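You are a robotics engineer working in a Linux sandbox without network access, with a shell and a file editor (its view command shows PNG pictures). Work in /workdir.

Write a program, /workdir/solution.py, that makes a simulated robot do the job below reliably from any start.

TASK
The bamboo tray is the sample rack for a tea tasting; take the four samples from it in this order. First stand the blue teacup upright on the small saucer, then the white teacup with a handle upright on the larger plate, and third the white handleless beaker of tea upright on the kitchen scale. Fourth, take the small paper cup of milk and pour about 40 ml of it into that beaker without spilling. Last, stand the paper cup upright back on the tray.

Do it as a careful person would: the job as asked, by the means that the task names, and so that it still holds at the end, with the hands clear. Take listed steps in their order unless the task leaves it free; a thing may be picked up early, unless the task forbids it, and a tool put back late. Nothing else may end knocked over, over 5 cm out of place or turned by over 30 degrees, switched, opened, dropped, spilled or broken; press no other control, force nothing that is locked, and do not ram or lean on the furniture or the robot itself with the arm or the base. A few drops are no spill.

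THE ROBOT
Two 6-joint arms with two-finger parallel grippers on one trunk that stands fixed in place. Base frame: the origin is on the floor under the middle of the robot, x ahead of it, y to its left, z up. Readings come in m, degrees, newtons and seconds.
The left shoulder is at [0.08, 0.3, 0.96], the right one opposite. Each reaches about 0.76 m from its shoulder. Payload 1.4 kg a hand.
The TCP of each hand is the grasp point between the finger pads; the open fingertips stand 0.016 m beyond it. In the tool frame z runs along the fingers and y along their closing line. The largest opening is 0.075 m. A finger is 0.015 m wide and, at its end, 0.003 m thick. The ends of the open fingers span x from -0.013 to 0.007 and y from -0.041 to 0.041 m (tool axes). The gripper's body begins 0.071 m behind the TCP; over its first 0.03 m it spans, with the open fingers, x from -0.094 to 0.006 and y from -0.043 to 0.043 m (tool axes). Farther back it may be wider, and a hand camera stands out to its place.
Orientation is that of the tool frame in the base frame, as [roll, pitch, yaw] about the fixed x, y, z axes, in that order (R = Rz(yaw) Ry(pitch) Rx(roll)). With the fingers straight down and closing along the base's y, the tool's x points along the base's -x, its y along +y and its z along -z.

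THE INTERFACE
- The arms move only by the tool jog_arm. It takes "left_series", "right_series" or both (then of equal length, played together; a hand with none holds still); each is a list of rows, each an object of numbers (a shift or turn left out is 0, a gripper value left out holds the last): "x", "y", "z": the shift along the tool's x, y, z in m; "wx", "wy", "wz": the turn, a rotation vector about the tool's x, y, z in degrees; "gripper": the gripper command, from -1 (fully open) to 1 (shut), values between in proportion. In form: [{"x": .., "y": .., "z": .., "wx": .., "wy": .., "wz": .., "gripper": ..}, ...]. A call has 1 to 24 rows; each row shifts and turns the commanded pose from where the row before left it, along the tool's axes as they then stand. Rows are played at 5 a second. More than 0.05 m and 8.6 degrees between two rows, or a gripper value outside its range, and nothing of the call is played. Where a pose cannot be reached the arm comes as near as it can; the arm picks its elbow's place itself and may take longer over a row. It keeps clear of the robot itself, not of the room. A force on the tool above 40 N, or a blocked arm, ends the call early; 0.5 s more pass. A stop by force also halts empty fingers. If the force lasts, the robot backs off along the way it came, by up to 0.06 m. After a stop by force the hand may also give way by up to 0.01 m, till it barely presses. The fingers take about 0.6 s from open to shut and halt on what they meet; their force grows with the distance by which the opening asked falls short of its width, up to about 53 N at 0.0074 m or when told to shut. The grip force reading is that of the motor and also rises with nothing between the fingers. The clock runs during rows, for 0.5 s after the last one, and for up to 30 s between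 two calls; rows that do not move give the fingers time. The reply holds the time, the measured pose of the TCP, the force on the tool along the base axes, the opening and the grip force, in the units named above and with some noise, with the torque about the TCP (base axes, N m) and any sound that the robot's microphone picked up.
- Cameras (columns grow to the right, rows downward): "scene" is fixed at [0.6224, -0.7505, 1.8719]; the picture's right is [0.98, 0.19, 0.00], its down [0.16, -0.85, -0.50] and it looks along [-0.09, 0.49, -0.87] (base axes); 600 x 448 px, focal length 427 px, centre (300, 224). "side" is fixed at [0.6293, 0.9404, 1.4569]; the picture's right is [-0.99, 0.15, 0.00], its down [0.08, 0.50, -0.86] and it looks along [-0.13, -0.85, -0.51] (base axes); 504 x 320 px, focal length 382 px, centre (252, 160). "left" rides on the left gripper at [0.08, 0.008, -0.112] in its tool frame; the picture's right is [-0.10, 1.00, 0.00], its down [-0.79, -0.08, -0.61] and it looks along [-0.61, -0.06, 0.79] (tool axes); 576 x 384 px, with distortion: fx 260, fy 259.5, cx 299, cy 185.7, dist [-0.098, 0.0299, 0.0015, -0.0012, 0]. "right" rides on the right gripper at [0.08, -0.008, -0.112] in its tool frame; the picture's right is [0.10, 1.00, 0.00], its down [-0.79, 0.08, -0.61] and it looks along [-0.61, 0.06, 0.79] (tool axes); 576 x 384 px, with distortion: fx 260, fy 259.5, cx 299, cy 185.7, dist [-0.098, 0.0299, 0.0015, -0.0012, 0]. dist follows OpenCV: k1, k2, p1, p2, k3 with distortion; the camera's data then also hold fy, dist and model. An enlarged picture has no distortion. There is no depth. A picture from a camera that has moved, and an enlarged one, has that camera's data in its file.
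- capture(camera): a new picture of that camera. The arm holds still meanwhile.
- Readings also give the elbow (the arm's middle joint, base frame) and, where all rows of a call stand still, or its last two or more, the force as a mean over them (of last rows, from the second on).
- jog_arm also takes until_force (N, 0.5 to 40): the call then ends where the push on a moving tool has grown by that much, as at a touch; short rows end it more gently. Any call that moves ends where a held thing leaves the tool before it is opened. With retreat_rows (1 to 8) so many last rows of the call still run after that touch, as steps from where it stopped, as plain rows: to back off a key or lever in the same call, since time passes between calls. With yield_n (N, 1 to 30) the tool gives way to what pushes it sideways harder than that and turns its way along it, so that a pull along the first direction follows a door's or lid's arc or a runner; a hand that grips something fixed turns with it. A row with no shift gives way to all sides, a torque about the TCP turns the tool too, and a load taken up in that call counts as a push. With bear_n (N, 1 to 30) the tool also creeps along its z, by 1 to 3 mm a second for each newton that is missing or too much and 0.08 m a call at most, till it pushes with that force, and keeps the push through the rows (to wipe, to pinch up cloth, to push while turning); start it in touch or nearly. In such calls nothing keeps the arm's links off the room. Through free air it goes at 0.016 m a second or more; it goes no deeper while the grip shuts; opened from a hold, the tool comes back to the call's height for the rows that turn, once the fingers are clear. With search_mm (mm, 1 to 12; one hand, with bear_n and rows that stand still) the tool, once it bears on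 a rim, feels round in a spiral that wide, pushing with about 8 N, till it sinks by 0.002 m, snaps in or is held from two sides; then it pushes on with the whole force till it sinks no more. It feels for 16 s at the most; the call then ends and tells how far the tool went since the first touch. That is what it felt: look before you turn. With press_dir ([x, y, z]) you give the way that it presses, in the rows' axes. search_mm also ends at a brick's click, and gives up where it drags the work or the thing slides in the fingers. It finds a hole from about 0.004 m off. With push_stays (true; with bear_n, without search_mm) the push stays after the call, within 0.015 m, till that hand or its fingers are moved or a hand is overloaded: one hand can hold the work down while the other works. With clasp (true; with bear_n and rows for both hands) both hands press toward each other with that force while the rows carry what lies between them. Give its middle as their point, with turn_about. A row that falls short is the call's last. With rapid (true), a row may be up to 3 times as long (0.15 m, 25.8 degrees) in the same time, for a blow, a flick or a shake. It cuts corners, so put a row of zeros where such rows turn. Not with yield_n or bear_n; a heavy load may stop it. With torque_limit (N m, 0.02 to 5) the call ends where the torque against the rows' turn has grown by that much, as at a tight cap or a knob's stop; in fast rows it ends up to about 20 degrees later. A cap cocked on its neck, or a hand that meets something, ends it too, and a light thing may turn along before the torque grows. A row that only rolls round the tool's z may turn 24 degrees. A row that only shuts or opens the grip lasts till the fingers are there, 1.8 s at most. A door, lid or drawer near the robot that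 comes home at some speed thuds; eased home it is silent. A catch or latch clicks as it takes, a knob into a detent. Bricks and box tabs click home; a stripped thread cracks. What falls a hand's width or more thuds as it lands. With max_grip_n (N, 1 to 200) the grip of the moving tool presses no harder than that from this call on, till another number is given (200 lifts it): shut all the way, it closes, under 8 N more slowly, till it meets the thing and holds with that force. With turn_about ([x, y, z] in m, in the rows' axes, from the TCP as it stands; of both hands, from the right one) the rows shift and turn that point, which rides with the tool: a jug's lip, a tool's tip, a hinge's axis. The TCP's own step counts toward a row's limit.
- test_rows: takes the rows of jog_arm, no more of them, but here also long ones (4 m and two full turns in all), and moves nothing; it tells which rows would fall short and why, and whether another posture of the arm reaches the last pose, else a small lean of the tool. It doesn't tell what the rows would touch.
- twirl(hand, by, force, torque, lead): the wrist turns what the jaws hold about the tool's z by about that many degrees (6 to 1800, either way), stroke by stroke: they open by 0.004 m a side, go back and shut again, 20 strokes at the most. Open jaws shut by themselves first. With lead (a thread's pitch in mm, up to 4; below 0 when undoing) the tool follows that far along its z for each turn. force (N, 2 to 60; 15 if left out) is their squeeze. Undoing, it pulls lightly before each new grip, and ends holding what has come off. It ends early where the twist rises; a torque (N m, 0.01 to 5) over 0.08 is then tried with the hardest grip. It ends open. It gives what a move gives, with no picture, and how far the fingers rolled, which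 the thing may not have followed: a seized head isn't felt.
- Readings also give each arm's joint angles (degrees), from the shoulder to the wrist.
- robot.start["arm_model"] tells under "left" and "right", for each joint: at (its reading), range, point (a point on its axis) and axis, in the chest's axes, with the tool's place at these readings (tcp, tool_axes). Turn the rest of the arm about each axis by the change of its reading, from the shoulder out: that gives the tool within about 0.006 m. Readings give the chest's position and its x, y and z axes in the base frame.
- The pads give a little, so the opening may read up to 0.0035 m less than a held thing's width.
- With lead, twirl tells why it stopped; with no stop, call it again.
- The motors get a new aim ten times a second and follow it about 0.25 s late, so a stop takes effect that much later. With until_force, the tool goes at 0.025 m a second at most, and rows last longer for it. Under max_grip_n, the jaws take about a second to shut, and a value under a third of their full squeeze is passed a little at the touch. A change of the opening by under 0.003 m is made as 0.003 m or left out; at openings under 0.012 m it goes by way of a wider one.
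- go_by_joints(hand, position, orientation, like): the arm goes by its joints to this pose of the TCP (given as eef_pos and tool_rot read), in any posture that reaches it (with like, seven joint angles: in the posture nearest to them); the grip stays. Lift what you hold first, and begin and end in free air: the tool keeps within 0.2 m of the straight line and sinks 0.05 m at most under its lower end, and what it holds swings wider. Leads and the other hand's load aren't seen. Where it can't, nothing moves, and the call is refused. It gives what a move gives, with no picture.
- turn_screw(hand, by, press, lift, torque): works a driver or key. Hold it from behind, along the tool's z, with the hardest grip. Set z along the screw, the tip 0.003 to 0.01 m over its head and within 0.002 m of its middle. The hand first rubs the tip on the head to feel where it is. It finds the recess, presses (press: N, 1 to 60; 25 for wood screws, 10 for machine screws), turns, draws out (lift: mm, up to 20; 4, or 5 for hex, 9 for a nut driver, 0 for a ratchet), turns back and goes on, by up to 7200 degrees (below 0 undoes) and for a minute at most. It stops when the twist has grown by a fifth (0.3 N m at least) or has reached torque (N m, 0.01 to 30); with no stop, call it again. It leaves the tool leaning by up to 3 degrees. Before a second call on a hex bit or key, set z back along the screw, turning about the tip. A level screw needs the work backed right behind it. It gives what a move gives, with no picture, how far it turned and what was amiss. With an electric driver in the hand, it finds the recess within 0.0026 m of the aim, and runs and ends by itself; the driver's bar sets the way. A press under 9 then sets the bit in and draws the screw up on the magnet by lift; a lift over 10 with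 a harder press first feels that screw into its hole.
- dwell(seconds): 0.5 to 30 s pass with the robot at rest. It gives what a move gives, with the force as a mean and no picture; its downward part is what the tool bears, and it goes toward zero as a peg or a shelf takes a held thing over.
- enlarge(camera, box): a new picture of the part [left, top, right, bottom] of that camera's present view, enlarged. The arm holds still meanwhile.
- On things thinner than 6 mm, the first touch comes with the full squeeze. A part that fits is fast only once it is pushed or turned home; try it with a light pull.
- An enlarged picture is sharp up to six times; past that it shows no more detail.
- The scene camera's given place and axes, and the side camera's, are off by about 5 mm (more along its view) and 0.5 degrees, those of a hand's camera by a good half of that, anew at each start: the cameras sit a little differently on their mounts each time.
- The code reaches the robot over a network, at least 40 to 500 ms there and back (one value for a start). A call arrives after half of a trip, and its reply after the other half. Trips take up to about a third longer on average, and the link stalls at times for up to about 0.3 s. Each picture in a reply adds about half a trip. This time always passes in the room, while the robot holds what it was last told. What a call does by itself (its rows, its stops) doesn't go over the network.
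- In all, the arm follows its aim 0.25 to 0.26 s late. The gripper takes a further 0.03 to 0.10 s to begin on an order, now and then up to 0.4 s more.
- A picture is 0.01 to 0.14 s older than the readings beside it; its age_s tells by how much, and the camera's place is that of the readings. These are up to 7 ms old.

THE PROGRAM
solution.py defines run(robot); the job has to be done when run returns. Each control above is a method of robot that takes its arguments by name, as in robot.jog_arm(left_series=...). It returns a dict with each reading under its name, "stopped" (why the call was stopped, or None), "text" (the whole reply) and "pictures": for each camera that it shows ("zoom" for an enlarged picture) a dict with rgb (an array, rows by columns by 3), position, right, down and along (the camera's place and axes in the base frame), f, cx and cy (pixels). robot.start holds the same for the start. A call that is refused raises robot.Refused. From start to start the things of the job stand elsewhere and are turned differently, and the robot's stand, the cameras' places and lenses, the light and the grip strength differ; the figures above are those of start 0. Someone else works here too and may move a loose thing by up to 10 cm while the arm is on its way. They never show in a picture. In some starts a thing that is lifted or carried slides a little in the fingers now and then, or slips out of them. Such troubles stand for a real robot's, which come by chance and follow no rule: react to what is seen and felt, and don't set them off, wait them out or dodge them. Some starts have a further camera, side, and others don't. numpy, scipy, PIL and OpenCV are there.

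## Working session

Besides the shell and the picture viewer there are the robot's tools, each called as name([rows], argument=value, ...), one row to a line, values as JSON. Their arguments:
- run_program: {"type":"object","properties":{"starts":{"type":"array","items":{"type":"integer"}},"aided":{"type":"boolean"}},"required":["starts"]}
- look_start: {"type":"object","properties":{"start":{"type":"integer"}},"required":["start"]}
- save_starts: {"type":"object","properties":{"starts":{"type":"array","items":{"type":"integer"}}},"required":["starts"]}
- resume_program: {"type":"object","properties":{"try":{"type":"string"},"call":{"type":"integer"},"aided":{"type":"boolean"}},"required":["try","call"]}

Start 0 reads:
t: 0.0
left_eef_pos: [0.3074, 0.2981, 0.8856]
left_tool_rot: [-179.7, 0.5, 179.5]
left_contact_force: [-0.2, 0.4, 0.2]
left_torque: [0.02, 0.02, -0.02]
left_width: 0.075
left_gripper_force: 0.0
left_joint angles: [0.3, 7.8, 0.0, 118.1, 53.6, 89.7, -0.3]
left_elbow: [0.1161, 0.3001, 1.2221]
right_eef_pos: [0.308, -0.3026, 0.8847]
right_tool_rot: [-179.5, 0.7, -179.9]
right_contact_force: [-1.5, -0.6, 0.7]
right_torque: [0.01, 0.0, 0.02]
right_width: 0.075
right_gripper_force: 0.1
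right_joint angles: [-0.2, 7.9, 0.0, 118.3, 53.2, 90.5, -0.3]
right_elbow: [0.116, -0.2998, 1.222]
chest position: [-0.0, 0.0, 0.9601]
chest axes: [[1.0, 0.0, 0.0], [0.0, 1.0, 0.0], [0.0, 0.0, 1.0]]
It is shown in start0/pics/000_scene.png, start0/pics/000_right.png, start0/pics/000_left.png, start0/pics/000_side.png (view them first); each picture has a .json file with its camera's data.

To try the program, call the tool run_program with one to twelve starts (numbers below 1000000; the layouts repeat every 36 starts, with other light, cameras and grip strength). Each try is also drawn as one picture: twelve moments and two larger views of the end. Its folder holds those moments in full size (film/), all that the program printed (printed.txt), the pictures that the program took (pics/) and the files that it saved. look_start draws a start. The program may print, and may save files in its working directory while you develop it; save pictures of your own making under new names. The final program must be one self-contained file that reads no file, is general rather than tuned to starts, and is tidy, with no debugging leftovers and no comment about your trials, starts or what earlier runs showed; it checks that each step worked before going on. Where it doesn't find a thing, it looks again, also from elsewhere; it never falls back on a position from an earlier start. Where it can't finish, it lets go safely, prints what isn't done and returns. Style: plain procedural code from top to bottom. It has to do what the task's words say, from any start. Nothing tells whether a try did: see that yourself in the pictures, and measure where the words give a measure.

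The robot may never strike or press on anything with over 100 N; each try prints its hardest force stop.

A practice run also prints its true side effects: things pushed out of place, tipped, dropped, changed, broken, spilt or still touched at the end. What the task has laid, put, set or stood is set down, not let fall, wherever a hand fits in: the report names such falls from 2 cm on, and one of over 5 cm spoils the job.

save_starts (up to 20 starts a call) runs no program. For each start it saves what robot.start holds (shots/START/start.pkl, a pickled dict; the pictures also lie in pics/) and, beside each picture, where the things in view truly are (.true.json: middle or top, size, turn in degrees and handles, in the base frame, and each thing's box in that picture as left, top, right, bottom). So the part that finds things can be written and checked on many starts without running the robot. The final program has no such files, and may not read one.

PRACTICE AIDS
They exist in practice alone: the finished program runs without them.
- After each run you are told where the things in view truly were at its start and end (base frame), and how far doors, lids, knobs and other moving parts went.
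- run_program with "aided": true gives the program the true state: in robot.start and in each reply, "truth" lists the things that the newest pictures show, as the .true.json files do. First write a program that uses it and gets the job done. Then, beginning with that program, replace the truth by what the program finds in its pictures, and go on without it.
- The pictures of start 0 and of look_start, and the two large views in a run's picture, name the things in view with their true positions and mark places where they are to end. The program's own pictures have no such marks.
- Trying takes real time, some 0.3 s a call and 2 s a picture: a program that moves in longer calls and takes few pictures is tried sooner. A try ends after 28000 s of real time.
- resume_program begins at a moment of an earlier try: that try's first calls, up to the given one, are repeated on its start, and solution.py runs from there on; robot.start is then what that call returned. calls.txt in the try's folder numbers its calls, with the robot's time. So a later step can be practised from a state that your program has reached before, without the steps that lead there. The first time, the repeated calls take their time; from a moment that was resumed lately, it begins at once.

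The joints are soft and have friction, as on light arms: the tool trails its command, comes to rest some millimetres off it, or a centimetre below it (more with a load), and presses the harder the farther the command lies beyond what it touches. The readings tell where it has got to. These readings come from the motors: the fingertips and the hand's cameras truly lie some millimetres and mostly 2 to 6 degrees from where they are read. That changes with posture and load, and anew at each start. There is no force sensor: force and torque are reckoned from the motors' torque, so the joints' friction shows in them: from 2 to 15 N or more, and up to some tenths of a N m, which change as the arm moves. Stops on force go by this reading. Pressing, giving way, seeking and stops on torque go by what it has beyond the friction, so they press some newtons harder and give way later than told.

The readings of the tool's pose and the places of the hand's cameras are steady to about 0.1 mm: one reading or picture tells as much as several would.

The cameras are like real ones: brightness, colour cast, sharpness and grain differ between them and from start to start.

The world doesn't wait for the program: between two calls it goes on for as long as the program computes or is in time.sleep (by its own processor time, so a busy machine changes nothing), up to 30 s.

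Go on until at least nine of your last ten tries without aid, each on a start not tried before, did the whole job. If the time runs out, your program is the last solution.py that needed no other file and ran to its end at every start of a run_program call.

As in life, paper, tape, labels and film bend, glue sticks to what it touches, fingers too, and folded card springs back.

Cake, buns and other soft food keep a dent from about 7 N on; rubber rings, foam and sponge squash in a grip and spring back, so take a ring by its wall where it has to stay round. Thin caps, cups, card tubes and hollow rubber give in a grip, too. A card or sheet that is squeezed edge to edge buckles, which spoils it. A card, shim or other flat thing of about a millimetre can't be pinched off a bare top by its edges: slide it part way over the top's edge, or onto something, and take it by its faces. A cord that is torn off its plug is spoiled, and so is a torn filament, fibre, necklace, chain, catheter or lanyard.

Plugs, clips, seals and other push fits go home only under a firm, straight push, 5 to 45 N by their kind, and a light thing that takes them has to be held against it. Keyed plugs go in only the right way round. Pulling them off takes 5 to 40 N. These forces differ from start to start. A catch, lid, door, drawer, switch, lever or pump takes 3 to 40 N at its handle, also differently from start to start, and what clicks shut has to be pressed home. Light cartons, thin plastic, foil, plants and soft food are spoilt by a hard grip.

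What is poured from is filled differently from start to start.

```bash
cd /workdir; ls -laR . | head -50; cat start0/pics/*.json; nproc; free -g; python3 -c "import cv2, numpy, scipy; print(cv2.__version__, numpy.__version__, scipy.__version__)"; pip list 2>/dev/null
```

```text
.:
total 16
drwxr-xr-x  4 agent agent 4096 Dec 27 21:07 .
drwxr-xr-x 22 root  root  4096 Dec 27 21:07 ..
drwxr-xr-x  2 agent agent 4096 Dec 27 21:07 pics
drwxr-xr-x  3 agent agent 4096 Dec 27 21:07 start0

./pics:
total 8
drwxr-xr-x 2 agent agent 4096 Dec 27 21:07 .
drwxr-xr-x 4 agent agent 4096 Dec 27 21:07 ..

./start0:
total 12
drwxr-xr-x 3 agent agent 4096 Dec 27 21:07 .
drwxr-xr-x 4 agent agent 4096 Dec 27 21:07 ..
drwxr-xr-x 2 agent agent 4096 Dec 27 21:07 pics

./start0/pics:
total 1204
drwxr-xr-x 2 agent agent   4096 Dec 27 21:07 .
drwxr-xr-x 3 agent agent   4096 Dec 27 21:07 ..
-rw-r--r-- 1 agent agent    276 Jan  1  1970 000_left.json
-rw-r--r-- 1 agent agent 283143 Jan  1  1970 000_left.png
-rw-r--r-- 1 agent agent    278 Jan  1  1970 000_right.json
-rw-r--r-- 1 agent agent 254311 Jan  1  1970 000_right.png
-rw-r--r-- 1 agent agent    197 Jan  1  1970 000_scene.json
-rw-r--r-- 1 agent agent 390149 Jan  1  1970 000_scene.png
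-rw-r--r-- 1 agent agent    195 Jan  1  1970 000_side.json
-rw-r--r-- 1 agent agent 270236 Jan  1  1970 000_side.png
{"position": [0.2264, 0.3071, 0.9957], "right": [0.1056, 0.9944, -0.0049], "down": [0.781, -0.0799, 0.6194], "along": [0.6156, -0.0692, -0.785], "f": 260.0, "cx": 299.0, "cy": 185.7, "fy": 259.5, "dist": [-0.098, 0.0299, 0.0015, -0.0012, 0], "model": "radial", "age_s": 0.045}{"position": [0.2266, -0.3095, 0.9942], "right": [-0.1003, 0.9949, -0.0097], "down": [0.7797, 0.0846, 0.6204], "along": [0.6181, 0.0547, -0.7842], "f": 260.0, "cx": 299.0, "cy": 185.7, "fy": 259.5, "dist": [-0.098, 0.0299, 0.0015, -0.0012, 0], "model": "radial", "age_s": 0.026}{"position": [0.6224, -0.7505, 1.8719], "right": [0.982, 0.1889, 0.0], "down": [0.1637, -0.8508, -0.4993], "along": [-0.0943, 0.4903, -0.8664], "f": 427.4, "cx": 300.0, "cy": 224.0, "age_s": 0.063}{"position": [0.6293, 0.9404, 1.4569], "right": [-0.988, 0.1542, 0.0], "down": [0.0786, 0.5039, -0.8602], "along": [-0.1326, -0.8499, -0.51], "f": 381.9, "cx": 252.0, "cy": 160.0, "age_s": 0.114}2
               total        used        free      shared  buff/cache   available
Mem:               3           0           3           0           0           3
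Swap:              0           0           0
4.12.0 2.3.5 1.16.1
```

View /workdir/start0/pics/000_scene.png

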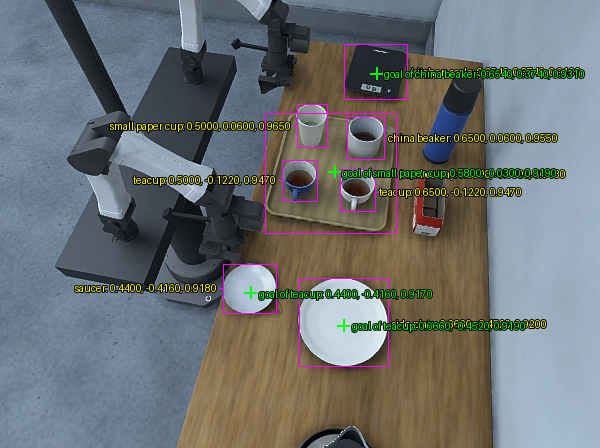

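View /workdir/start0/pics/000_right.png

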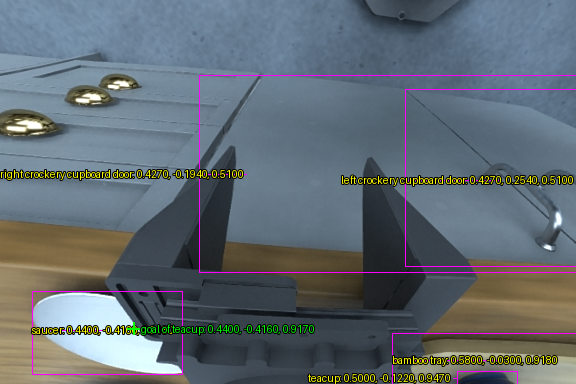

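View /workdir/start0/pics/000_left.png

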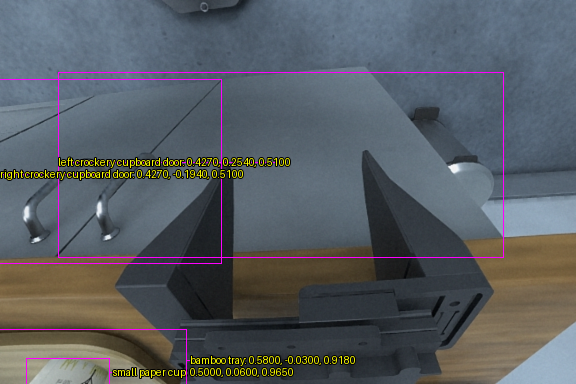

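View /workdir/start0/pics/000_side.png

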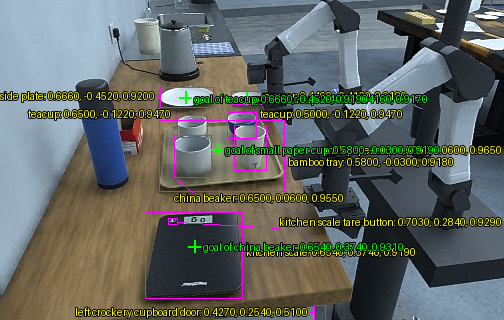

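save_starts(starts=[0,1,2,3,4,5,6,7,8,9,10,11,12,13,14,15,16,17,18,19])

```text
shots/0: start.pkl, pics/000_scene.true.json, pics/000_right.true.json, pics/000_left.true.json, pics/000_side.true.json
shots/1: start.pkl, pics/000_scene.true.json, pics/000_right.true.json, pics/000_left.true.json, pics/000_side.true.json
shots/2: start.pkl, pics/000_scene.true.json, pics/000_right.true.json, pics/000_left.true.json, pics/000_side.true.json
shots/3: start.pkl, pics/000_scene.true.json, pics/000_right.true.json, pics/000_left.true.json, pics/000_side.true.json
shots/4: start.pkl, pics/000_scene.true.json, pics/000_right.true.json, pics/000_left.true.json, pics/000_side.true.json
shots/5: start.pkl, pics/000_scene.true.json, pics/000_right.true.json, pics/000_left.true.json, pics/000_side.true.json
shots/6: start.pkl, pics/000_scene.true.json, pics/000_right.true.json, pics/000_left.true.json, pics/000_side.true.json
shots/7: start.pkl, pics/000_scene.true.json, pics/000_right.true.json, pics/000_left.true.json, pics/000_side.true.json
shots/8: start.pkl, pics/000_scene.true.json, pics/000_right.true.json, pics/000_left.true.json, pics/000_side.true.json
shots/9: start.pkl, pics/000_scene.true.json, pics/000_right.true.json, pics/000_left.true.json, pics/000_side.true.json
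shots/10: start.pkl, pics/000_scene.true.json, pics/000_right.true.json, pics/000_left.true.json, pics/000_side.true.json
shots/11: start.pkl, pics/000_scene.true.json, pics/000_right.true.json, pics/000_left.true.json, pics/000_side.true.json
shots/12: start.pkl, pics/000_scene.true.json, pics/000_right.true.json, pics/000_left.true.json, pics/000_side.true.json
shots/13: start.pkl, pics/000_scene.true.json, pics/000_right.true.json, pics/000_left.true.json, pics/000_side.true.json
shots/14: start.pkl, pics/000_scene.true.json, pics/000_right.true.json, pics/000_left.true.json, pics/000_side.true.json
shots/15: start.pkl, pics/000_scene.true.json, pics/000_right.true.json, pics/000_left.true.json, pics/000_side.true.json
shots/16: start.pkl, pics/000_scene.true.json, pics/000_right.true.json, pics/000_left.true.json, pics/000_side.true.json
shots/17: start.pkl, pics/000_scene.true.json, pics/000_right.true.json, pics/000_left.true.json, pics/000_side.true.json
shots/18: start.pkl, pics/000_scene.true.json, pics/000_right.true.json, pics/000_left.true.json, pics/000_side.true.json
shots/19: start.pkl, pics/000_scene.true.json, pics/000_right.true.json, pics/000_left.true.json, pics/000_side.true.json
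```

```bash
cd /workdir; ls -R shots/0 shots/1; cat shots/0/pics/000_scene.true.json; echo; cat shots/0/pics/000_side.true.json; python3 -c "
import pickle
d=pickle.load(open('shots/0/start.pkl','rb'))
for k,v in d.items():
    if k=='pictures':
        for c,p in v.items(): print(c,{a:(b if a!='rgb' else b.shape) for a,b in p.items()})
    else: print(k,':',v)
"
```

```text
shots/0:
pics
start.pkl

shots/0/pics:
000_left.json
000_left.png
000_left.true.json
000_right.json
000_right.png
000_right.true.json
000_scene.json
000_scene.png
000_scene.true.json
000_side.json
000_side.png
000_side.true.json

shots/1:
pics
start.pkl

shots/1/pics:
000_left.json
000_left.png
000_left.true.json
000_right.json
000_right.png
000_right.true.json
000_scene.json
000_scene.png
000_scene.true.json
000_side.json
000_side.png
000_side.true.json
{"time_s": 0.0, "things": [{"name": "teacup", "centre": [0.5, -0.122, 0.947], "size": [0.112, 0.086, 0.062], "yaw": -90.0, "tilt": 0, "foot_top_z": [0.916, 0.978], "handles": [[0.5, -0.174, 0.956]], "box": [282, 160, 317, 201]}, {"name": "saucer", "centre": [0.44, -0.416, 0.918], "size": [0.124, 0.121, 0.016], "yaw": -84.0, "tilt": 0, "foot_top_z": [0.91, 0.926], "box": [223, 264, 276, 313]}, {"name": "teacup", "centre": [0.65, -0.122, 0.947], "size": [0.112, 0.086, 0.062], "yaw": -90.0, "tilt": 0, "foot_top_z": [0.916, 0.978], "handles": [[0.65, -0.174, 0.956]], "box": [340, 169, 375, 211]}, {"name": "side plate", "centre": [0.666, -0.452, 0.92], "size": [0.2, 0.197, 0.02], "yaw": 138.0, "tilt": 0, "foot_top_z": [0.91, 0.93], "box": [299, 278, 388, 366]}, {"name": "china beaker", "centre": [0.65, 0.06, 0.955], "size": [0.094, 0.092, 0.078], "yaw": 90.0, "tilt": 0, "foot_top_z": [0.916, 0.994], "box": [347, 116, 384, 159]}, {"name": "kitchen scale",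 "centre": [0.654, 0.374, 0.919], "size": [0.17, 0.22, 0.018], "yaw": -4.0, "tilt": 0, "foot_top_z": [0.91, 0.928], "box": [344, 44, 407, 99]}, {"name": "small paper cup", "centre": [0.5, 0.06, 0.965], "size": [0.078, 0.078, 0.098], "yaw": 90.0, "tilt": 0, "foot_top_z": [0.916, 1.014], "box": [297, 104, 327, 147]}, {"name": "bamboo tray", "centre": [0.58, -0.03, 0.918], "size": [0.362, 0.318, 0.016], "yaw": 90.0, "tilt": 0, "foot_top_z": [0.91, 0.926], "box": [265, 113, 396, 233]}, {"name": "left crockery cupboard door", "centre": [0.427, 0.254, 0.51], "handles": [[0.378, 0.076, 0.747]], "moves": "turns", "axis": [0.0, 0.0, -1.0], "pivot": [0.418, 0.479, 0.509], "now": 0.0, "shut_open": [0.0, 108.0]}, {"name": "kitchen scale tare button", "centre": [0.703, 0.284, 0.929], "handles": [[0.703, 0.284, 0.931]], "moves": "slides", "axis": [0.0, 0.0, -1.0], "now": -0.0, "shut_open": [0.0, 0.002]}, {"name": "right crockery cupboard door", "centre": [0.427, -0.194, 0.51], "handles": [[0.378, -0.017, 0.747]], "moves": "turns", "axis": [0.0, 0.0, 1.0], "pivot": [0.418, -0.418, 0.509], "now": 0.0, "shut_open": [0.0, 108.0]}]}
{"time_s": 0.0, "things": [{"name": "teacup", "centre": [0.5, -0.122, 0.947], "size": [0.112, 0.086, 0.062], "yaw": -90.0, "tilt": 0, "foot_top_z": [0.916, 0.978], "handles": [[0.5, -0.174, 0.956]], "box": [227, 112, 256, 138]}, {"name": "saucer", "centre": [0.44, -0.416, 0.918], "size": [0.124, 0.121, 0.016], "yaw": -84.0, "tilt": 0, "foot_top_z": [0.91, 0.926], "box": [231, 91, 261, 104]}, {"name": "teacup", "centre": [0.65, -0.122, 0.947], "size": [0.112, 0.086, 0.062], "yaw": -90.0, "tilt": 0, "foot_top_z": [0.916, 0.978], "handles": [[0.65, -0.174, 0.956]], "box": [177, 115, 207, 137]}, {"name": "side plate", "centre": [0.666, -0.452, 0.92], "size": [0.2,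 0.197, 0.02], "yaw": 138.0, "tilt": 0, "foot_top_z": [0.91, 0.93], "box": [160, 87, 213, 107]}, {"name": "china beaker", "centre": [0.65, 0.06, 0.955], "size": [0.094, 0.092, 0.078], "yaw": 90.0, "tilt": 0, "foot_top_z": [0.916, 0.994], "box": [174, 135, 211, 177]}, {"name": "kitchen scale", "centre": [0.654, 0.374, 0.919], "size": [0.17, 0.22, 0.018], "yaw": -4.0, "tilt": 0, "foot_top_z": [0.91, 0.928], "box": [145, 212, 242, 298]}, {"name": "small paper cup", "centre": [0.5, 0.06, 0.965], "size": [0.078, 0.078, 0.098], "yaw": 90.0, "tilt": 0, "foot_top_z": [0.916, 1.014], "box": [234, 125, 266, 170]}, {"name": "bamboo tray", "centre": [0.58, -0.03, 0.918], "size": [0.362, 0.318, 0.016], "yaw": 90.0, "tilt": 0, "foot_top_z": [0.91, 0.926], "box": [159, 120, 284, 191]}, {"name": "left crockery cupboard door", "centre": [0.427, 0.254, 0.51], "handles": [[0.378, 0.076, 0.747]], "moves": "turns", "axis": [0.0, 0.0, -1.0], "pivot": [0.418, 0.479, 0.509], "now": 0.0, "shut_open": [0.0, 108.0], "box": [314, 305, 325, 320]}, {"name": "kitchen scale tare button", "centre": [0.703, 0.284, 0.929], "handles": [[0.703, 0.284, 0.931]], "moves": "slides", "axis": [0.0, 0.0, -1.0], "now": -0.0, "shut_open": [0.0, 0.002], "box": [168, 218, 177, 224]}, {"name": "right crockery cupboard door", "centre": [0.427, -0.194, 0.51], "handles": [[0.378, -0.017, 0.747]], "moves": "turns", "axis": [0.0, 0.0, 1.0], "pivot": [0.418, -0.418, 0.509], "now": 0.0, "shut_open": [0.0, 108.0]}]}stopped : None
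text : t: 0.0
left_eef_pos: [0.3074, 0.2981, 0.8856]
left_tool_rot: [-179.7, 0.5, 179.5]
left_contact_force: [-0.2, 0.4, 0.2]
left_torque: [0.02, 0.02, -0.02]
left_width: 0.075
left_gripper_force: 0.0
left_joint angles: [0.3, 7.8, 0.0, 118.1, 53.6, 89.7, -0.3]
left_elbow: [0.1161, 0.3001, 1.2221]
right_eef_pos: [0.308, -0.3026, 0.8847]
right_tool_rot: [-179.5, 0.7, -179.9]
right_contact_force: [-1.5, -0.6, 0.7]
right_torque: [0.01, 0.0, 0.02]
right_width: 0.075
right_gripper_force: 0.1
right_joint angles: [-0.2, 7.9, 0.0, 118.3, 53.2, 90.5, -0.3]
right_elbow: [0.116, -0.2998, 1.222]
chest position: [-0.0, 0.0, 0.9601]
chest axes: [[1.0, 0.0, 0.0], [0.0, 1.0, 0.0], [0.0, 0.0, 1.0]]
t : 0.0
left_eef_pos : [0.3074, 0.2981, 0.8856]
left_tool_rot : [-179.7, 0.5, 179.5]
left_contact_force : [-0.2, 0.4, 0.2]
left_torque : [0.02, 0.02, -0.02]
left_width : 0.075
left_gripper_force : 0.0
left_joint angles : [0.3, 7.8, 0.0, 118.1, 53.6, 89.7, -0.3]
left_elbow : [0.1161, 0.3001, 1.2221]
right_eef_pos : [0.308, -0.3026, 0.8847]
right_tool_rot : [-179.5, 0.7, -179.9]
right_contact_force : [-1.5, -0.6, 0.7]
right_torque : [0.01, 0.0, 0.02]
right_width : 0.075
right_gripper_force : 0.1
right_joint angles : [-0.2, 7.9, 0.0, 118.3, 53.2, 90.5, -0.3]
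right_elbow : [0.116, -0.2998, 1.222]
chest position : [-0.0, 0.0, 0.9601]
chest axes : [[1.0, 0.0, 0.0], [0.0, 1.0, 0.0], [0.0, 0.0, 1.0]]
scene {'position': array([ 0.6224, -0.7505,  1.8719]), 'right': array([0.982 , 0.1889, 0.    ]), 'down': array([ 0.1637, -0.8508, -0.4993]), 'along': array([-0.0943,  0.4903, -0.8664]), 'f': 427.4, 'cx': 300.0, 'cy': 224.0, 'age_s': 0.063, 'rgb': (448, 600, 3)}
right {'position': array([ 0.2266, -0.3095,  0.9942]), 'right': array([-0.1003,  0.9949, -0.0097]), 'down': array([0.7797, 0.0846, 0.6204]), 'along': array([ 0.6181,  0.0547, -0.7842]), 'f': 260.0, 'cx': 299.0, 'cy': 185.7, 'fy': 259.5, 'dist': array([-0.098 ,  0.0299,  0.0015, -0.0012,  0.    ]), 'model': 'radial', 'age_s': 0.026, 'rgb': (384, 576, 3)}
left {'position': array([0.2264, 0.3071, 0.9957]), 'right': array([ 0.1056,  0.9944, -0.0049]), 'down': array([ 0.781 , -0.0799,  0.6194]), 'along': array([ 0.6156, -0.0692, -0.785 ]), 'f': 260.0, 'cx': 299.0, 'cy': 185.7, 'fy': 259.5, 'dist': array([-0.098 ,  0.0299,  0.0015, -0.0012,  0.    ]), 'model': 'radial', 'age_s': 0.045, 'rgb': (384, 576, 3)}
side {'position': array([0.6293, 0.9404, 1.4569]), 'right': array([-0.988 ,  0.1542,  0.    ]), 'down': array([ 0.0786,  0.5039, -0.8602]), 'along': array([-0.1326, -0.8499, -0.51  ]), 'f': 381.9, 'cx': 252.0, 'cy': 160.0, 'age_s': 0.114, 'rgb': (320, 504, 3)}
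arm_model : {'left': {'at': [0.28, 7.82, 0.0, 118.12, 53.57, 89.68, -0.26], 'range': [[-148.0, 173.0], [-88.0, 118.0], [0.0, 0.0], [2.0, 175.0], [-88.0, 88.0], [2.0, 178.0], [-118.0, 118.0]], 'point': [[0.06, 0.3, -0.0409], [0.08, 0.2999, 0.0], [0.08, 0.2999, 0.0], [0.1159, 0.2997, 0.2615], [0.3495, 0.2986, 0.1663], [0.3896, 0.2984, 0.0927], [0.3504, 0.2984, 0.057]], 'axis': [[0.0, 0.0, -1.0], [0.0048, 1.0, 0.0], [0.0, 0.0, 0.0], [0.0048, 1.0, 0.0], [0.0048, 1.0, 0.0], [1.0, -0.0048, 0.0085], [-0.0085, 0.0056, 0.9999]], 'slides': [False, False, False, False, False, False, False], 'tcp': [0.3075, 0.2981, -0.0743], 'tool_axes': [[-0.9999, 0.0094, -0.0086], [0.0095, 0.9999, -0.0055], [0.0085, -0.0056, -0.9999]]}, 'right': {'at': [-0.22, 7.86, 0.0, 118.27, 53.22, 90.45, -0.29], 'range': [[-148.0, 173.0], [-88.0, 118.0], [0.0, 0.0], [2.0, 175.0], [-88.0, 88.0], [2.0, 178.0], [-118.0, 118.0]], 'point': [[0.06, -0.3, -0.0409], [0.08, -0.3001, 0.0], [0.08, -0.3001, 0.0], [0.1161, -0.3002, 0.2615], [0.3493, -0.3011, 0.1655], [0.3897, -0.3012, 0.092], [0.3506, -0.3014, 0.0562]], 'axis': [[0.0, 0.0, 1.0], [0.0038, 1.0, 0.0], [0.0, 0.0, 0.0], [0.0038, 1.0, 0.0], [0.0038, 1.0, 0.0], [-0.9999, 0.0038, -0.0115], [0.0115, -0.0079, -0.9999]], 'slides': [False, False, False, False, False, False, False], 'tcp': [0.3081, -0.3025, -0.0752], 'tool_axes': [[-0.9999, -0.0013, -0.0114], [-0.0012, 1.0, -0.0079], [0.0115, -0.0079, -0.9999]]}}
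```

```bash
cd /workdir; cat > mont.py <<'E'
import pickle,sys,numpy as np,cv2
def mont(ims,cols):
    h=max(i.shape[0] for i in ims); w=max(i.shape[1] for i in ims)
    rows=(len(ims)+cols-1)//cols
    M=np.zeros((h*rows,w*cols,3),np.uint8)
    for k,i in enumerate(ims):
        M[k//cols*h:k//cols*h+i.shape[0],k%cols*w:k%cols*w+i.shape[1]]=i
    return M
if __name__=='__main__':
    cam=sys.argv[1]; ims=[]
    for s in sys.argv[3:]:
        d=pickle.load(open(f'shots/{s}/start.pkl','rb'))
        if cam not in d['pictures']: continue
        im=d['pictures'][cam]['rgb'][:,:,::-1].copy()
        cv2.putText(im,s,(5,25),0,0.9,(0,255,255),2)
        ims.append(im)
    cv2.imwrite(sys.argv[2],mont(ims,3))
E
mkdir -p v; python3 mont.py scene v/a.png 0 1 2 3 4 5 6 7 8;python3 mont.py scene v/b.png 9 10 11 12 13 14 15 16 17
python3 -c "
import json,pickle,numpy as np
for s in range(20):
    d=pickle.load(open(f'shots/{s}/start.pkl','rb'))
    p=d['pictures']['scene']
    print(s,list(d['pictures']),d['chest position'],d['left_eef_pos'],p['position'],p['along'],p['f'],p['rgb'].shape, d['pictures']['left']['f'])
    for t in json.load(open(f'shots/{s}/pics/000_scene.true.json'))['things']:
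        if 'size' in t: print('    ',t['name'],t['centre'],t['size'],t['yaw'],t['foot_top_z'])
"
```

```text
0 ['scene', 'right', 'left', 'side'] [-0.0, 0.0, 0.9601] [0.3074, 0.2981, 0.8856] [ 0.6224 -0.7505  1.8719] [-0.0943  0.4903 -0.8664] 427.4 (448, 600, 3) 260.0
     teacup [0.5, -0.122, 0.947] [0.112, 0.086, 0.062] -90.0 [0.916, 0.978]
     saucer [0.44, -0.416, 0.918] [0.124, 0.121, 0.016] -84.0 [0.91, 0.926]
     teacup [0.65, -0.122, 0.947] [0.112, 0.086, 0.062] -90.0 [0.916, 0.978]
     side plate [0.666, -0.452, 0.92] [0.2, 0.197, 0.02] 138.0 [0.91, 0.93]
     china beaker [0.65, 0.06, 0.955] [0.094, 0.092, 0.078] 90.0 [0.916, 0.994]
     kitchen scale [0.654, 0.374, 0.919] [0.17, 0.22, 0.018] -4.0 [0.91, 0.928]
     small paper cup [0.5, 0.06, 0.965] [0.078, 0.078, 0.098] 90.0 [0.916, 1.014]
     bamboo tray [0.58, -0.03, 0.918] [0.362, 0.318, 0.016] 90.0 [0.91, 0.926]
1 ['scene', 'right', 'left', 'side'] [-0.0001, 0.0002, 0.9598] [0.3056, 0.2977, 0.8846] [0.6137 1.1225 1.9798] [-0.0452 -0.6671 -0.7436] 615.4 (448, 600, 3) 260.0
     teacup [0.5, -0.022, 0.947] [0.112, 0.086, 0.062] -90.0 [0.916, 0.978]
     saucer [0.431, -0.273, 0.918] [0.124, 0.121, 0.016] 178.0 [0.91, 0.926]
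     teacup [0.65, -0.022, 0.947] [0.112, 0.086, 0.062] -90.0 [0.916, 0.978]
     side plate [0.725, -0.29, 0.92] [0.2, 0.197, 0.02] -145.0 [0.91, 0.93]
     china beaker [0.65, 0.16, 0.955] [0.094, 0.092, 0.078] 90.0 [0.916, 0.994]
     kitchen scale [0.731, 0.434, 0.919] [0.17, 0.22, 0.018] 124.0 [0.91, 0.928]
     small paper cup [0.5, 0.16, 0.965] [0.078, 0.078, 0.098] 90.0 [0.916, 1.014]
     bamboo tray [0.58, 0.07, 0.918] [0.362, 0.318, 0.016] 90.0 [0.91, 0.926]
2 ['scene', 'right', 'left', 'side'] [0.0, 0.0001, 0.9599] [0.3028, 0.3001, 0.8909] [0.6759 0.8003 1.7941] [-0.126  -0.5799 -0.8049] 534.4 (448, 600, 3) 260.0
     teacup [0.5, -0.022, 0.947] [0.112, 0.086, 0.062] -90.0 [0.916, 0.978]
     saucer [0.467, -0.297, 0.918] [0.124, 0.121, 0.016] -38.0 [0.91, 0.926]
     teacup [0.65, -0.022, 0.947] [0.112, 0.086, 0.062] -90.0 [0.916, 0.978]
     side plate [0.738, -0.316, 0.92] [0.2, 0.197, 0.02] -82.0 [0.91, 0.93]
     china beaker [0.65, 0.16, 0.955] [0.094, 0.092, 0.078] 90.0 [0.916, 0.994]
     kitchen scale [0.593, 0.423, 0.919] [0.17, 0.22, 0.018] -46.0 [0.91, 0.928]
     small paper cup [0.5, 0.16, 0.965] [0.078, 0.078, 0.098] 90.0 [0.916, 1.014]
     bamboo tray [0.58, 0.07, 0.918] [0.362, 0.318, 0.016] 90.0 [0.91, 0.926]
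3 ['scene', 'right', 'left', 'side'] [-0.0001, 0.0, 0.96] [0.3048, 0.3, 0.8849] [0.3151 0.8324 1.7338] [ 0.1247 -0.6245 -0.771 ] 490.2 (448, 600, 3) 260.0
     teacup [0.5, -0.022, 0.947] [0.112, 0.086, 0.062] -90.0 [0.916, 0.978]
     saucer [0.442, -0.306, 0.918] [0.124, 0.121, 0.016] 143.0 [0.91, 0.926]
     teacup [0.65, -0.022, 0.947] [0.112, 0.086, 0.062] -90.0 [0.916, 0.978]
     side plate [0.727, -0.315, 0.92] [0.2, 0.197, 0.02] -52.0 [0.91, 0.93]
     china beaker [0.65, 0.16, 0.955] [0.094, 0.092, 0.078] 90.0 [0.916, 0.994]
     kitchen scale [0.523, 0.442, 0.919] [0.17, 0.22, 0.018] -109.0 [0.91, 0.928]
     small paper cup [0.5, 0.16, 0.965] [0.078, 0.078, 0.098] 90.0 [0.916, 1.014]
     bamboo tray [0.58, 0.07, 0.918] [0.362, 0.318, 0.016] 90.0 [0.91, 0.926]
4 ['scene', 'right', 'left', 'side'] [-0.0, 0.0, 0.9601] [0.3022, 0.3024, 0.8904] [ 0.0293 -0.711   1.682 ] [ 0.5175  0.5442 -0.6603] 521.2 (448, 600, 3) 260.0
     teacup [0.5, -0.072, 0.947] [0.112, 0.086, 0.062] -90.0 [0.916, 0.978]
     saucer [0.475, -0.345, 0.918] [0.124, 0.121, 0.016] 33.0 [0.91, 0.926]
     teacup [0.65, -0.072, 0.947] [0.112, 0.086, 0.062] -90.0 [0.916, 0.978]
     side plate [0.718, -0.403, 0.92] [0.2, 0.197, 0.02] -110.0 [0.91, 0.93]
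     china beaker [0.65, 0.11, 0.955] [0.094, 0.092, 0.078] 90.0 [0.916, 0.994]
     kitchen scale [0.597, 0.435, 0.919] [0.17, 0.22, 0.018] 59.0 [0.91, 0.928]
     small paper cup [0.5, 0.11, 0.965] [0.078, 0.078, 0.098] 90.0 [0.916, 1.014]
     bamboo tray [0.58, 0.02, 0.918] [0.362, 0.318, 0.016] 90.0 [0.91, 0.926]
5 ['scene', 'right', 'left', 'side'] [0.0, -0.0002, 0.9598] [0.3057, 0.2985, 1.033] [0.77   0.9308 2.1951] [-0.1345 -0.525  -0.8404] 615.4 (448, 600, 3) 260.0
     teacup [0.45, -0.072, 0.947] [0.112, 0.086, 0.062] -90.0 [0.916, 0.978]
     saucer [0.428, -0.324, 0.918] [0.124, 0.121, 0.016] -115.0 [0.91, 0.926]
     teacup [0.6, -0.072, 0.947] [0.112, 0.086, 0.062] -90.0 [0.916, 0.978]
     side plate [0.747, -0.352, 0.92] [0.2, 0.197, 0.02] -130.0 [0.91, 0.93]
     china beaker [0.6, 0.11, 0.955] [0.094, 0.092, 0.078] 90.0 [0.916, 0.994]
     kitchen scale [0.617, 0.43, 0.919] [0.17, 0.22, 0.018] 126.0 [0.91, 0.928]
     small paper cup [0.45, 0.11, 0.965] [0.078, 0.078, 0.098] 90.0 [0.916, 1.014]
     bamboo tray [0.53, 0.02, 0.918] [0.362, 0.318, 0.016] 90.0 [0.91, 0.926]
6 ['scene', 'right', 'left', 'side'] [0.0001, -0.0001, 0.96] [0.3076, 0.3025, 0.8856] [0.1571 0.5839 1.8553] [ 0.2765 -0.4604 -0.8435] 452.7 (448, 600, 3) 260.0
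     teacup [0.5, -0.022, 0.947] [0.112, 0.086, 0.062] -90.0 [0.916, 0.978]
     saucer [0.479, -0.259, 0.918] [0.124, 0.121, 0.016] -51.0 [0.91, 0.926]
     teacup [0.65, -0.022, 0.947] [0.112, 0.086, 0.062] -90.0 [0.916, 0.978]
     side plate [0.699, -0.392, 0.92] [0.2, 0.197, 0.02] -103.0 [0.91, 0.93]
     china beaker [0.65, 0.16, 0.955] [0.094, 0.092, 0.078] 90.0 [0.916, 0.994]
     kitchen scale [0.502, 0.429, 0.919] [0.17, 0.22, 0.018] 89.0 [0.91, 0.928]
     small paper cup [0.5, 0.16, 0.965] [0.078, 0.078, 0.098] 90.0 [0.916, 1.014]
     bamboo tray [0.58, 0.07, 0.918] [0.362, 0.318, 0.016] 90.0 [0.91, 0.926]
7 ['scene', 'right', 'left', 'side'] [0.0, 0.0002, 0.9602] [0.3061, 0.2981, 1.0331] [ 0.4118 -0.829   1.6289] [ 0.1566  0.7655 -0.6241] 571.7 (448, 600, 3) 260.0
     teacup [0.45, -0.022, 0.947] [0.112, 0.086, 0.062] -90.0 [0.916, 0.978]
     saucer [0.458, -0.288, 0.918] [0.124, 0.121, 0.016] 15.0 [0.91, 0.926]
     teacup [0.6, -0.022, 0.947] [0.112, 0.086, 0.062] -90.0 [0.916, 0.978]
     side plate [0.77, -0.249, 0.92] [0.2, 0.197, 0.02] -97.0 [0.91, 0.93]
     china beaker [0.6, 0.16, 0.955] [0.094, 0.092, 0.078] 90.0 [0.916, 0.994]
     kitchen scale [0.617, 0.396, 0.919] [0.17, 0.22, 0.018] -68.0 [0.91, 0.928]
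     small paper cup [0.45, 0.16, 0.965] [0.078, 0.078, 0.098] 90.0 [0.916, 1.014]
     bamboo tray [0.53, 0.07, 0.918] [0.362, 0.318, 0.016] 90.0 [0.91, 0.926]
8 ['scene', 'right', 'left', 'side'] [-0.0, 0.0, 0.9601] [0.306, 0.301, 1.033] [0.7828 0.8011 1.8144] [-0.2434 -0.5644 -0.7888] 550.4 (448, 600, 3) 260.0
     teacup [0.45, 0.028, 0.947] [0.112, 0.086, 0.062] -90.0 [0.916, 0.978]
     saucer [0.397, -0.224, 0.918] [0.124, 0.121, 0.016] -146.0 [0.91, 0.926]
     teacup [0.6, 0.028, 0.947] [0.112, 0.086, 0.062] -90.0 [0.916, 0.978]
     side plate [0.713, -0.254, 0.92] [0.2, 0.197, 0.02] 81.0 [0.91, 0.93]
     china beaker [0.6, 0.21, 0.955] [0.094, 0.092, 0.078] 90.0 [0.916, 0.994]
     kitchen scale [0.432, 0.513, 0.919] [0.17, 0.22, 0.018] 2.0 [0.91, 0.928]
     small paper cup [0.45, 0.21, 0.965] [0.078, 0.078, 0.098] 90.0 [0.916, 1.014]
     bamboo tray [0.53, 0.12, 0.918] [0.362, 0.318, 0.016] 90.0 [0.91, 0.926]
     kettle [0.648, -0.643, 1.024] [0.219, 0.156, 0.196] -90.0 [0.926, 1.122]
9 ['scene', 'right', 'left', 'side'] [-0.0, -0.0001, 0.9601] [0.3069, 0.2998, 0.886] [0.4861 0.7128 1.8754] [-0.0177 -0.4751 -0.8797] 494.0 (448, 600, 3) 260.0
     teacup [0.5, 0.028, 0.947] [0.112, 0.086, 0.062] -90.0 [0.916, 0.978]
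     saucer [0.474, -0.248, 0.918] [0.124, 0.121, 0.016] -75.0 [0.91, 0.926]
     teacup [0.65, 0.028, 0.947] [0.112, 0.086, 0.062] -90.0 [0.916, 0.978]
     side plate [0.696, -0.232, 0.92] [0.2, 0.197, 0.02] -105.0 [0.91, 0.93]
     china beaker [0.65, 0.21, 0.955] [0.094, 0.092, 0.078] 90.0 [0.916, 0.994]
     kitchen scale [0.499, 0.449, 0.919] [0.17, 0.22, 0.018] 14.0 [0.91, 0.928]
     small paper cup [0.5, 0.21, 0.965] [0.078, 0.078, 0.098] 90.0 [0.916, 1.014]
     bamboo tray [0.58, 0.12, 0.918] [0.362, 0.318, 0.016] 90.0 [0.91, 0.926]
10 ['scene', 'right', 'left', 'side'] [0.0001, 0.0001, 0.96] [0.3052, 0.2993, 0.8845] [0.1165 0.5026 1.943 ] [ 0.319  -0.3429 -0.8836] 438.2 (448, 600, 3) 260.0
     teacup [0.5, -0.022, 0.947] [0.112, 0.086, 0.062] -90.0 [0.916, 0.978]
     saucer [0.492, -0.264, 0.918] [0.124, 0.121, 0.016] -180.0 [0.91, 0.926]
     teacup [0.65, -0.022, 0.947] [0.112, 0.086, 0.062] -90.0 [0.916, 0.978]
     side plate [0.73, -0.382, 0.92] [0.2, 0.197, 0.02] -5.0 [0.91, 0.93]
     china beaker [0.65, 0.16, 0.955] [0.094, 0.092, 0.078] 90.0 [0.916, 0.994]
     kitchen scale [0.494, 0.449, 0.919] [0.17, 0.22, 0.018] -42.0 [0.91, 0.928]
     small paper cup [0.5, 0.16, 0.965] [0.078, 0.078, 0.098] 90.0 [0.916, 1.014]
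     bamboo tray [0.58, 0.07, 0.918] [0.362, 0.318, 0.016] 90.0 [0.91, 0.926]
11 ['scene', 'right', 'left', 'side'] [0.0, 0.0, 0.9599] [0.3079, 0.299, 0.8859] [0.1848 0.5499 1.8301] [ 0.3127 -0.4914 -0.8129] 515.8 (448, 600, 3) 260.0
     teacup [0.5, -0.122, 0.947] [0.112, 0.086, 0.062] -90.0 [0.916, 0.978]
     saucer [0.491, -0.316, 0.918] [0.124, 0.121, 0.016] 5.0 [0.91, 0.926]
     teacup [0.65, -0.122, 0.947] [0.112, 0.086, 0.062] -90.0 [0.916, 0.978]
     side plate [0.74, -0.381, 0.92] [0.2, 0.197, 0.02] 132.0 [0.91, 0.93]
     china beaker [0.65, 0.06, 0.955] [0.094, 0.092, 0.078] 90.0 [0.916, 0.994]
     kitchen scale [0.703, 0.318, 0.919] [0.17, 0.22, 0.018] 113.0 [0.91, 0.928]
     small paper cup [0.5, 0.06, 0.965] [0.078, 0.078, 0.098] 90.0 [0.916, 1.014]
     bamboo tray [0.58, -0.03, 0.918] [0.362, 0.318, 0.016] 90.0 [0.91, 0.926]
12 ['scene', 'right', 'left', 'side'] [0.0001, -0.0001, 0.9601] [0.3058, 0.3011, 1.0331] [ 0.5641 -1.2168  1.7866] [-0.0075  0.8078 -0.5894] 615.4 (448, 600, 3) 260.0
     teacup [0.45, -0.072, 0.947] [0.112, 0.086, 0.062] -90.0 [0.916, 0.978]
     saucer [0.474, -0.26, 0.918] [0.124, 0.121, 0.016] 83.0 [0.91, 0.926]
     teacup [0.6, -0.072, 0.947] [0.112, 0.086, 0.062] -90.0 [0.916, 0.978]
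     side plate [0.74, -0.382, 0.92] [0.2, 0.197, 0.02] 173.0 [0.91, 0.93]
     china beaker [0.6, 0.11, 0.955] [0.094, 0.092, 0.078] 90.0 [0.916, 0.994]
     kitchen scale [0.447, 0.41, 0.919] [0.17, 0.22, 0.018] -167.0 [0.91, 0.928]
     small paper cup [0.45, 0.11, 0.965] [0.078, 0.078, 0.098] 90.0 [0.916, 1.014]
     bamboo tray [0.53, 0.02, 0.918] [0.362, 0.318, 0.016] 90.0 [0.91, 0.926]
13 ['scene', 'right', 'left', 'side'] [-0.0001, 0.0001, 0.9602] [0.3052, 0.2976, 0.8841] [ 0.1274 -0.4572  1.9089] [ 0.3911  0.2931 -0.8724] 555.6 (448, 600, 3) 260.0
     teacup [0.5, -0.122, 0.947] [0.112, 0.086, 0.062] -90.0 [0.916, 0.978]
     saucer [0.476, -0.452, 0.918] [0.124, 0.121, 0.016] -37.0 [0.91, 0.926]
     teacup [0.65, -0.122, 0.947] [0.112, 0.086, 0.062] -90.0 [0.916, 0.978]
     side plate [0.721, -0.38, 0.92] [0.2, 0.197, 0.02] 30.0 [0.91, 0.93]
     china beaker [0.65, 0.06, 0.955] [0.094, 0.092, 0.078] 90.0 [0.916, 0.994]
     kitchen scale [0.711, 0.367, 0.919] [0.17, 0.22, 0.018] 109.0 [0.91, 0.928]
     small paper cup [0.5, 0.06, 0.965] [0.078, 0.078, 0.098] 90.0 [0.916, 1.014]
     bamboo tray [0.58, -0.03, 0.918] [0.362, 0.318, 0.016] 90.0 [0.91, 0.926]
14 ['scene', 'right', 'left', 'side'] [0.0001, 0.0001, 0.9599] [0.3081, 0.3006, 0.8856] [ 0.149  -0.4708  1.8917] [ 0.3781  0.3608 -0.8525] 534.3 (448, 600, 3) 260.0
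     teacup [0.5, -0.022, 0.947] [0.112, 0.086, 0.062] -90.0 [0.916, 0.978]
     saucer [0.495, -0.231, 0.918] [0.124, 0.121, 0.016] -37.0 [0.91, 0.926]
     teacup [0.65, -0.022, 0.947] [0.112, 0.086, 0.062] -90.0 [0.916, 0.978]
     side plate [0.733, -0.309, 0.92] [0.2, 0.197, 0.02] 116.0 [0.91, 0.93]
     china beaker [0.65, 0.16, 0.955] [0.094, 0.092, 0.078] 90.0 [0.916, 0.994]
     kitchen scale [0.567, 0.5, 0.919] [0.17, 0.22, 0.018] -17.0 [0.91, 0.928]
     small paper cup [0.5, 0.16, 0.965] [0.078, 0.078, 0.098] 90.0 [0.916, 1.014]
     bamboo tray [0.58, 0.07, 0.918] [0.362, 0.318, 0.016] 90.0 [0.91, 0.926]
15 ['scene', 'right', 'left', 'side'] [-0.0001, 0.0001, 0.9599] [0.3067, 0.3002, 0.8849] [ 0.7041 -0.8487  1.6997] [-0.1381  0.6681 -0.7312] 424.1 (448, 600, 3) 260.0
     teacup [0.5, -0.022, 0.947] [0.112, 0.086, 0.062] -90.0 [0.916, 0.978]
     saucer [0.428, -0.303, 0.918] [0.124, 0.121, 0.016] 175.0 [0.91, 0.926]
     teacup [0.65, -0.022, 0.947] [0.112, 0.086, 0.062] -90.0 [0.916, 0.978]
     side plate [0.709, -0.388, 0.92] [0.2, 0.197, 0.02] -136.0 [0.91, 0.93]
     china beaker [0.65, 0.16, 0.955] [0.094, 0.092, 0.078] 90.0 [0.916, 0.994]
     kitchen scale [0.573, 0.446, 0.919] [0.17, 0.22, 0.018] 84.0 [0.91, 0.928]
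     small paper cup [0.5, 0.16, 0.965] [0.078, 0.078, 0.098] 90.0 [0.916, 1.014]
     bamboo tray [0.58, 0.07, 0.918] [0.362, 0.318, 0.016] 90.0 [0.91, 0.926]
16 ['scene', 'right', 'left', 'side'] [0.0, 0.0002, 0.9602] [0.3051, 0.3004, 1.0329] [ 0.2129 -0.9176  2.0726] [ 0.2327  0.6112 -0.7565] 615.4 (448, 600, 3) 260.0
     teacup [0.45, -0.022, 0.947] [0.112, 0.086, 0.062] -90.0 [0.916, 0.978]
     saucer [0.423, -0.191, 0.918] [0.124, 0.121, 0.016] 89.0 [0.91, 0.926]
     teacup [0.6, -0.022, 0.947] [0.112, 0.086, 0.062] -90.0 [0.916, 0.978]
     side plate [0.666, -0.356, 0.92] [0.2, 0.197, 0.02] 78.0 [0.91, 0.93]
     china beaker [0.6, 0.16, 0.955] [0.094, 0.092, 0.078] 90.0 [0.916, 0.994]
     kitchen scale [0.651, 0.403, 0.919] [0.17, 0.22, 0.018] -116.0 [0.91, 0.928]
     small paper cup [0.45, 0.16, 0.965] [0.078, 0.078, 0.098] 90.0 [0.916, 1.014]
     bamboo tray [0.53, 0.07, 0.918] [0.362, 0.318, 0.016] 90.0 [0.91, 0.926]
17 ['scene', 'right', 'left', 'side'] [-0.0, -0.0001, 0.9599] [0.3063, 0.3018, 1.0336] [ 0.7169 -0.6502  1.8908] [-0.2011  0.4426 -0.8739] 415.7 (448, 600, 3) 260.0
     teacup [0.45, -0.072, 0.947] [0.112, 0.086, 0.062] -90.0 [0.916, 0.978]
     saucer [0.443, -0.308, 0.918] [0.124, 0.121, 0.016] 83.0 [0.91, 0.926]
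     teacup [0.6, -0.072, 0.947] [0.112, 0.086, 0.062] -90.0 [0.916, 0.978]
     side plate [0.718, -0.378, 0.92] [0.2, 0.197, 0.02] 99.0 [0.91, 0.93]
     china beaker [0.6, 0.11, 0.955] [0.094, 0.092, 0.078] 90.0 [0.916, 0.994]
     kitchen scale [0.465, 0.43, 0.919] [0.17, 0.22, 0.018] 72.0 [0.91, 0.928]
     small paper cup [0.45, 0.11, 0.965] [0.078, 0.078, 0.098] 90.0 [0.916, 1.014]
     bamboo tray [0.53, 0.02, 0.918] [0.362, 0.318, 0.016] 90.0 [0.91, 0.926]
18 ['scene', 'right', 'left', 'side'] [0.0001, -0.0001, 0.96] [0.3063, 0.2997, 1.0334] [ 0.4834 -0.72    1.8646] [ 0.0527  0.5552 -0.83  ] 523.3 (448, 600, 3) 260.0
     teacup [0.45, -0.072, 0.947] [0.112, 0.086, 0.062] -90.0 [0.916, 0.978]
     saucer [0.4, -0.251, 0.918] [0.124, 0.121, 0.016] 164.0 [0.91, 0.926]
     teacup [0.6, -0.072, 0.947] [0.112, 0.086, 0.062] -90.0 [0.916, 0.978]
     side plate [0.714, -0.372, 0.92] [0.2, 0.197, 0.02] -111.0 [0.91, 0.93]
     china beaker [0.6, 0.11, 0.955] [0.094, 0.092, 0.078] 90.0 [0.916, 0.994]
     kitchen scale [0.57, 0.42, 0.919] [0.17, 0.22, 0.018] -100.0 [0.91, 0.928]
     small paper cup [0.45, 0.11, 0.965] [0.078, 0.078, 0.098] 90.0 [0.916, 1.014]
     bamboo tray [0.53, 0.02, 0.918] [0.362, 0.318, 0.016] 90.0 [0.91, 0.926]
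19 ['scene', 'right', 'left', 'side'] [0.0, -0.0, 0.9602] [0.3063, 0.2979, 1.0331] [0.5923 0.8758 1.7447] [-0.0971 -0.621  -0.7778] 483.5 (448, 600, 3) 260.0
     teacup [0.45, -0.022, 0.947] [0.112, 0.086, 0.062] -90.0 [0.916, 0.978]
     saucer [0.395, -0.211, 0.918] [0.124, 0.121, 0.016] -169.0 [0.91, 0.926]
     teacup [0.6, -0.022, 0.947] [0.112, 0.086, 0.062] -90.0 [0.916, 0.978]
     side plate [0.623, -0.283, 0.92] [0.2, 0.197, 0.02] 94.0 [0.91, 0.93]
     china beaker [0.6, 0.16, 0.955] [0.094, 0.092, 0.078] 90.0 [0.916, 0.994]
     kitchen scale [0.508, 0.519, 0.919] [0.17, 0.22, 0.018] -105.0 [0.91, 0.928]
     small paper cup [0.45, 0.16, 0.965] [0.078, 0.078, 0.098] 90.0 [0.916, 1.014]
     bamboo tray [0.53, 0.07, 0.918] [0.362, 0.318, 0.016] 90.0 [0.91, 0.926]
```

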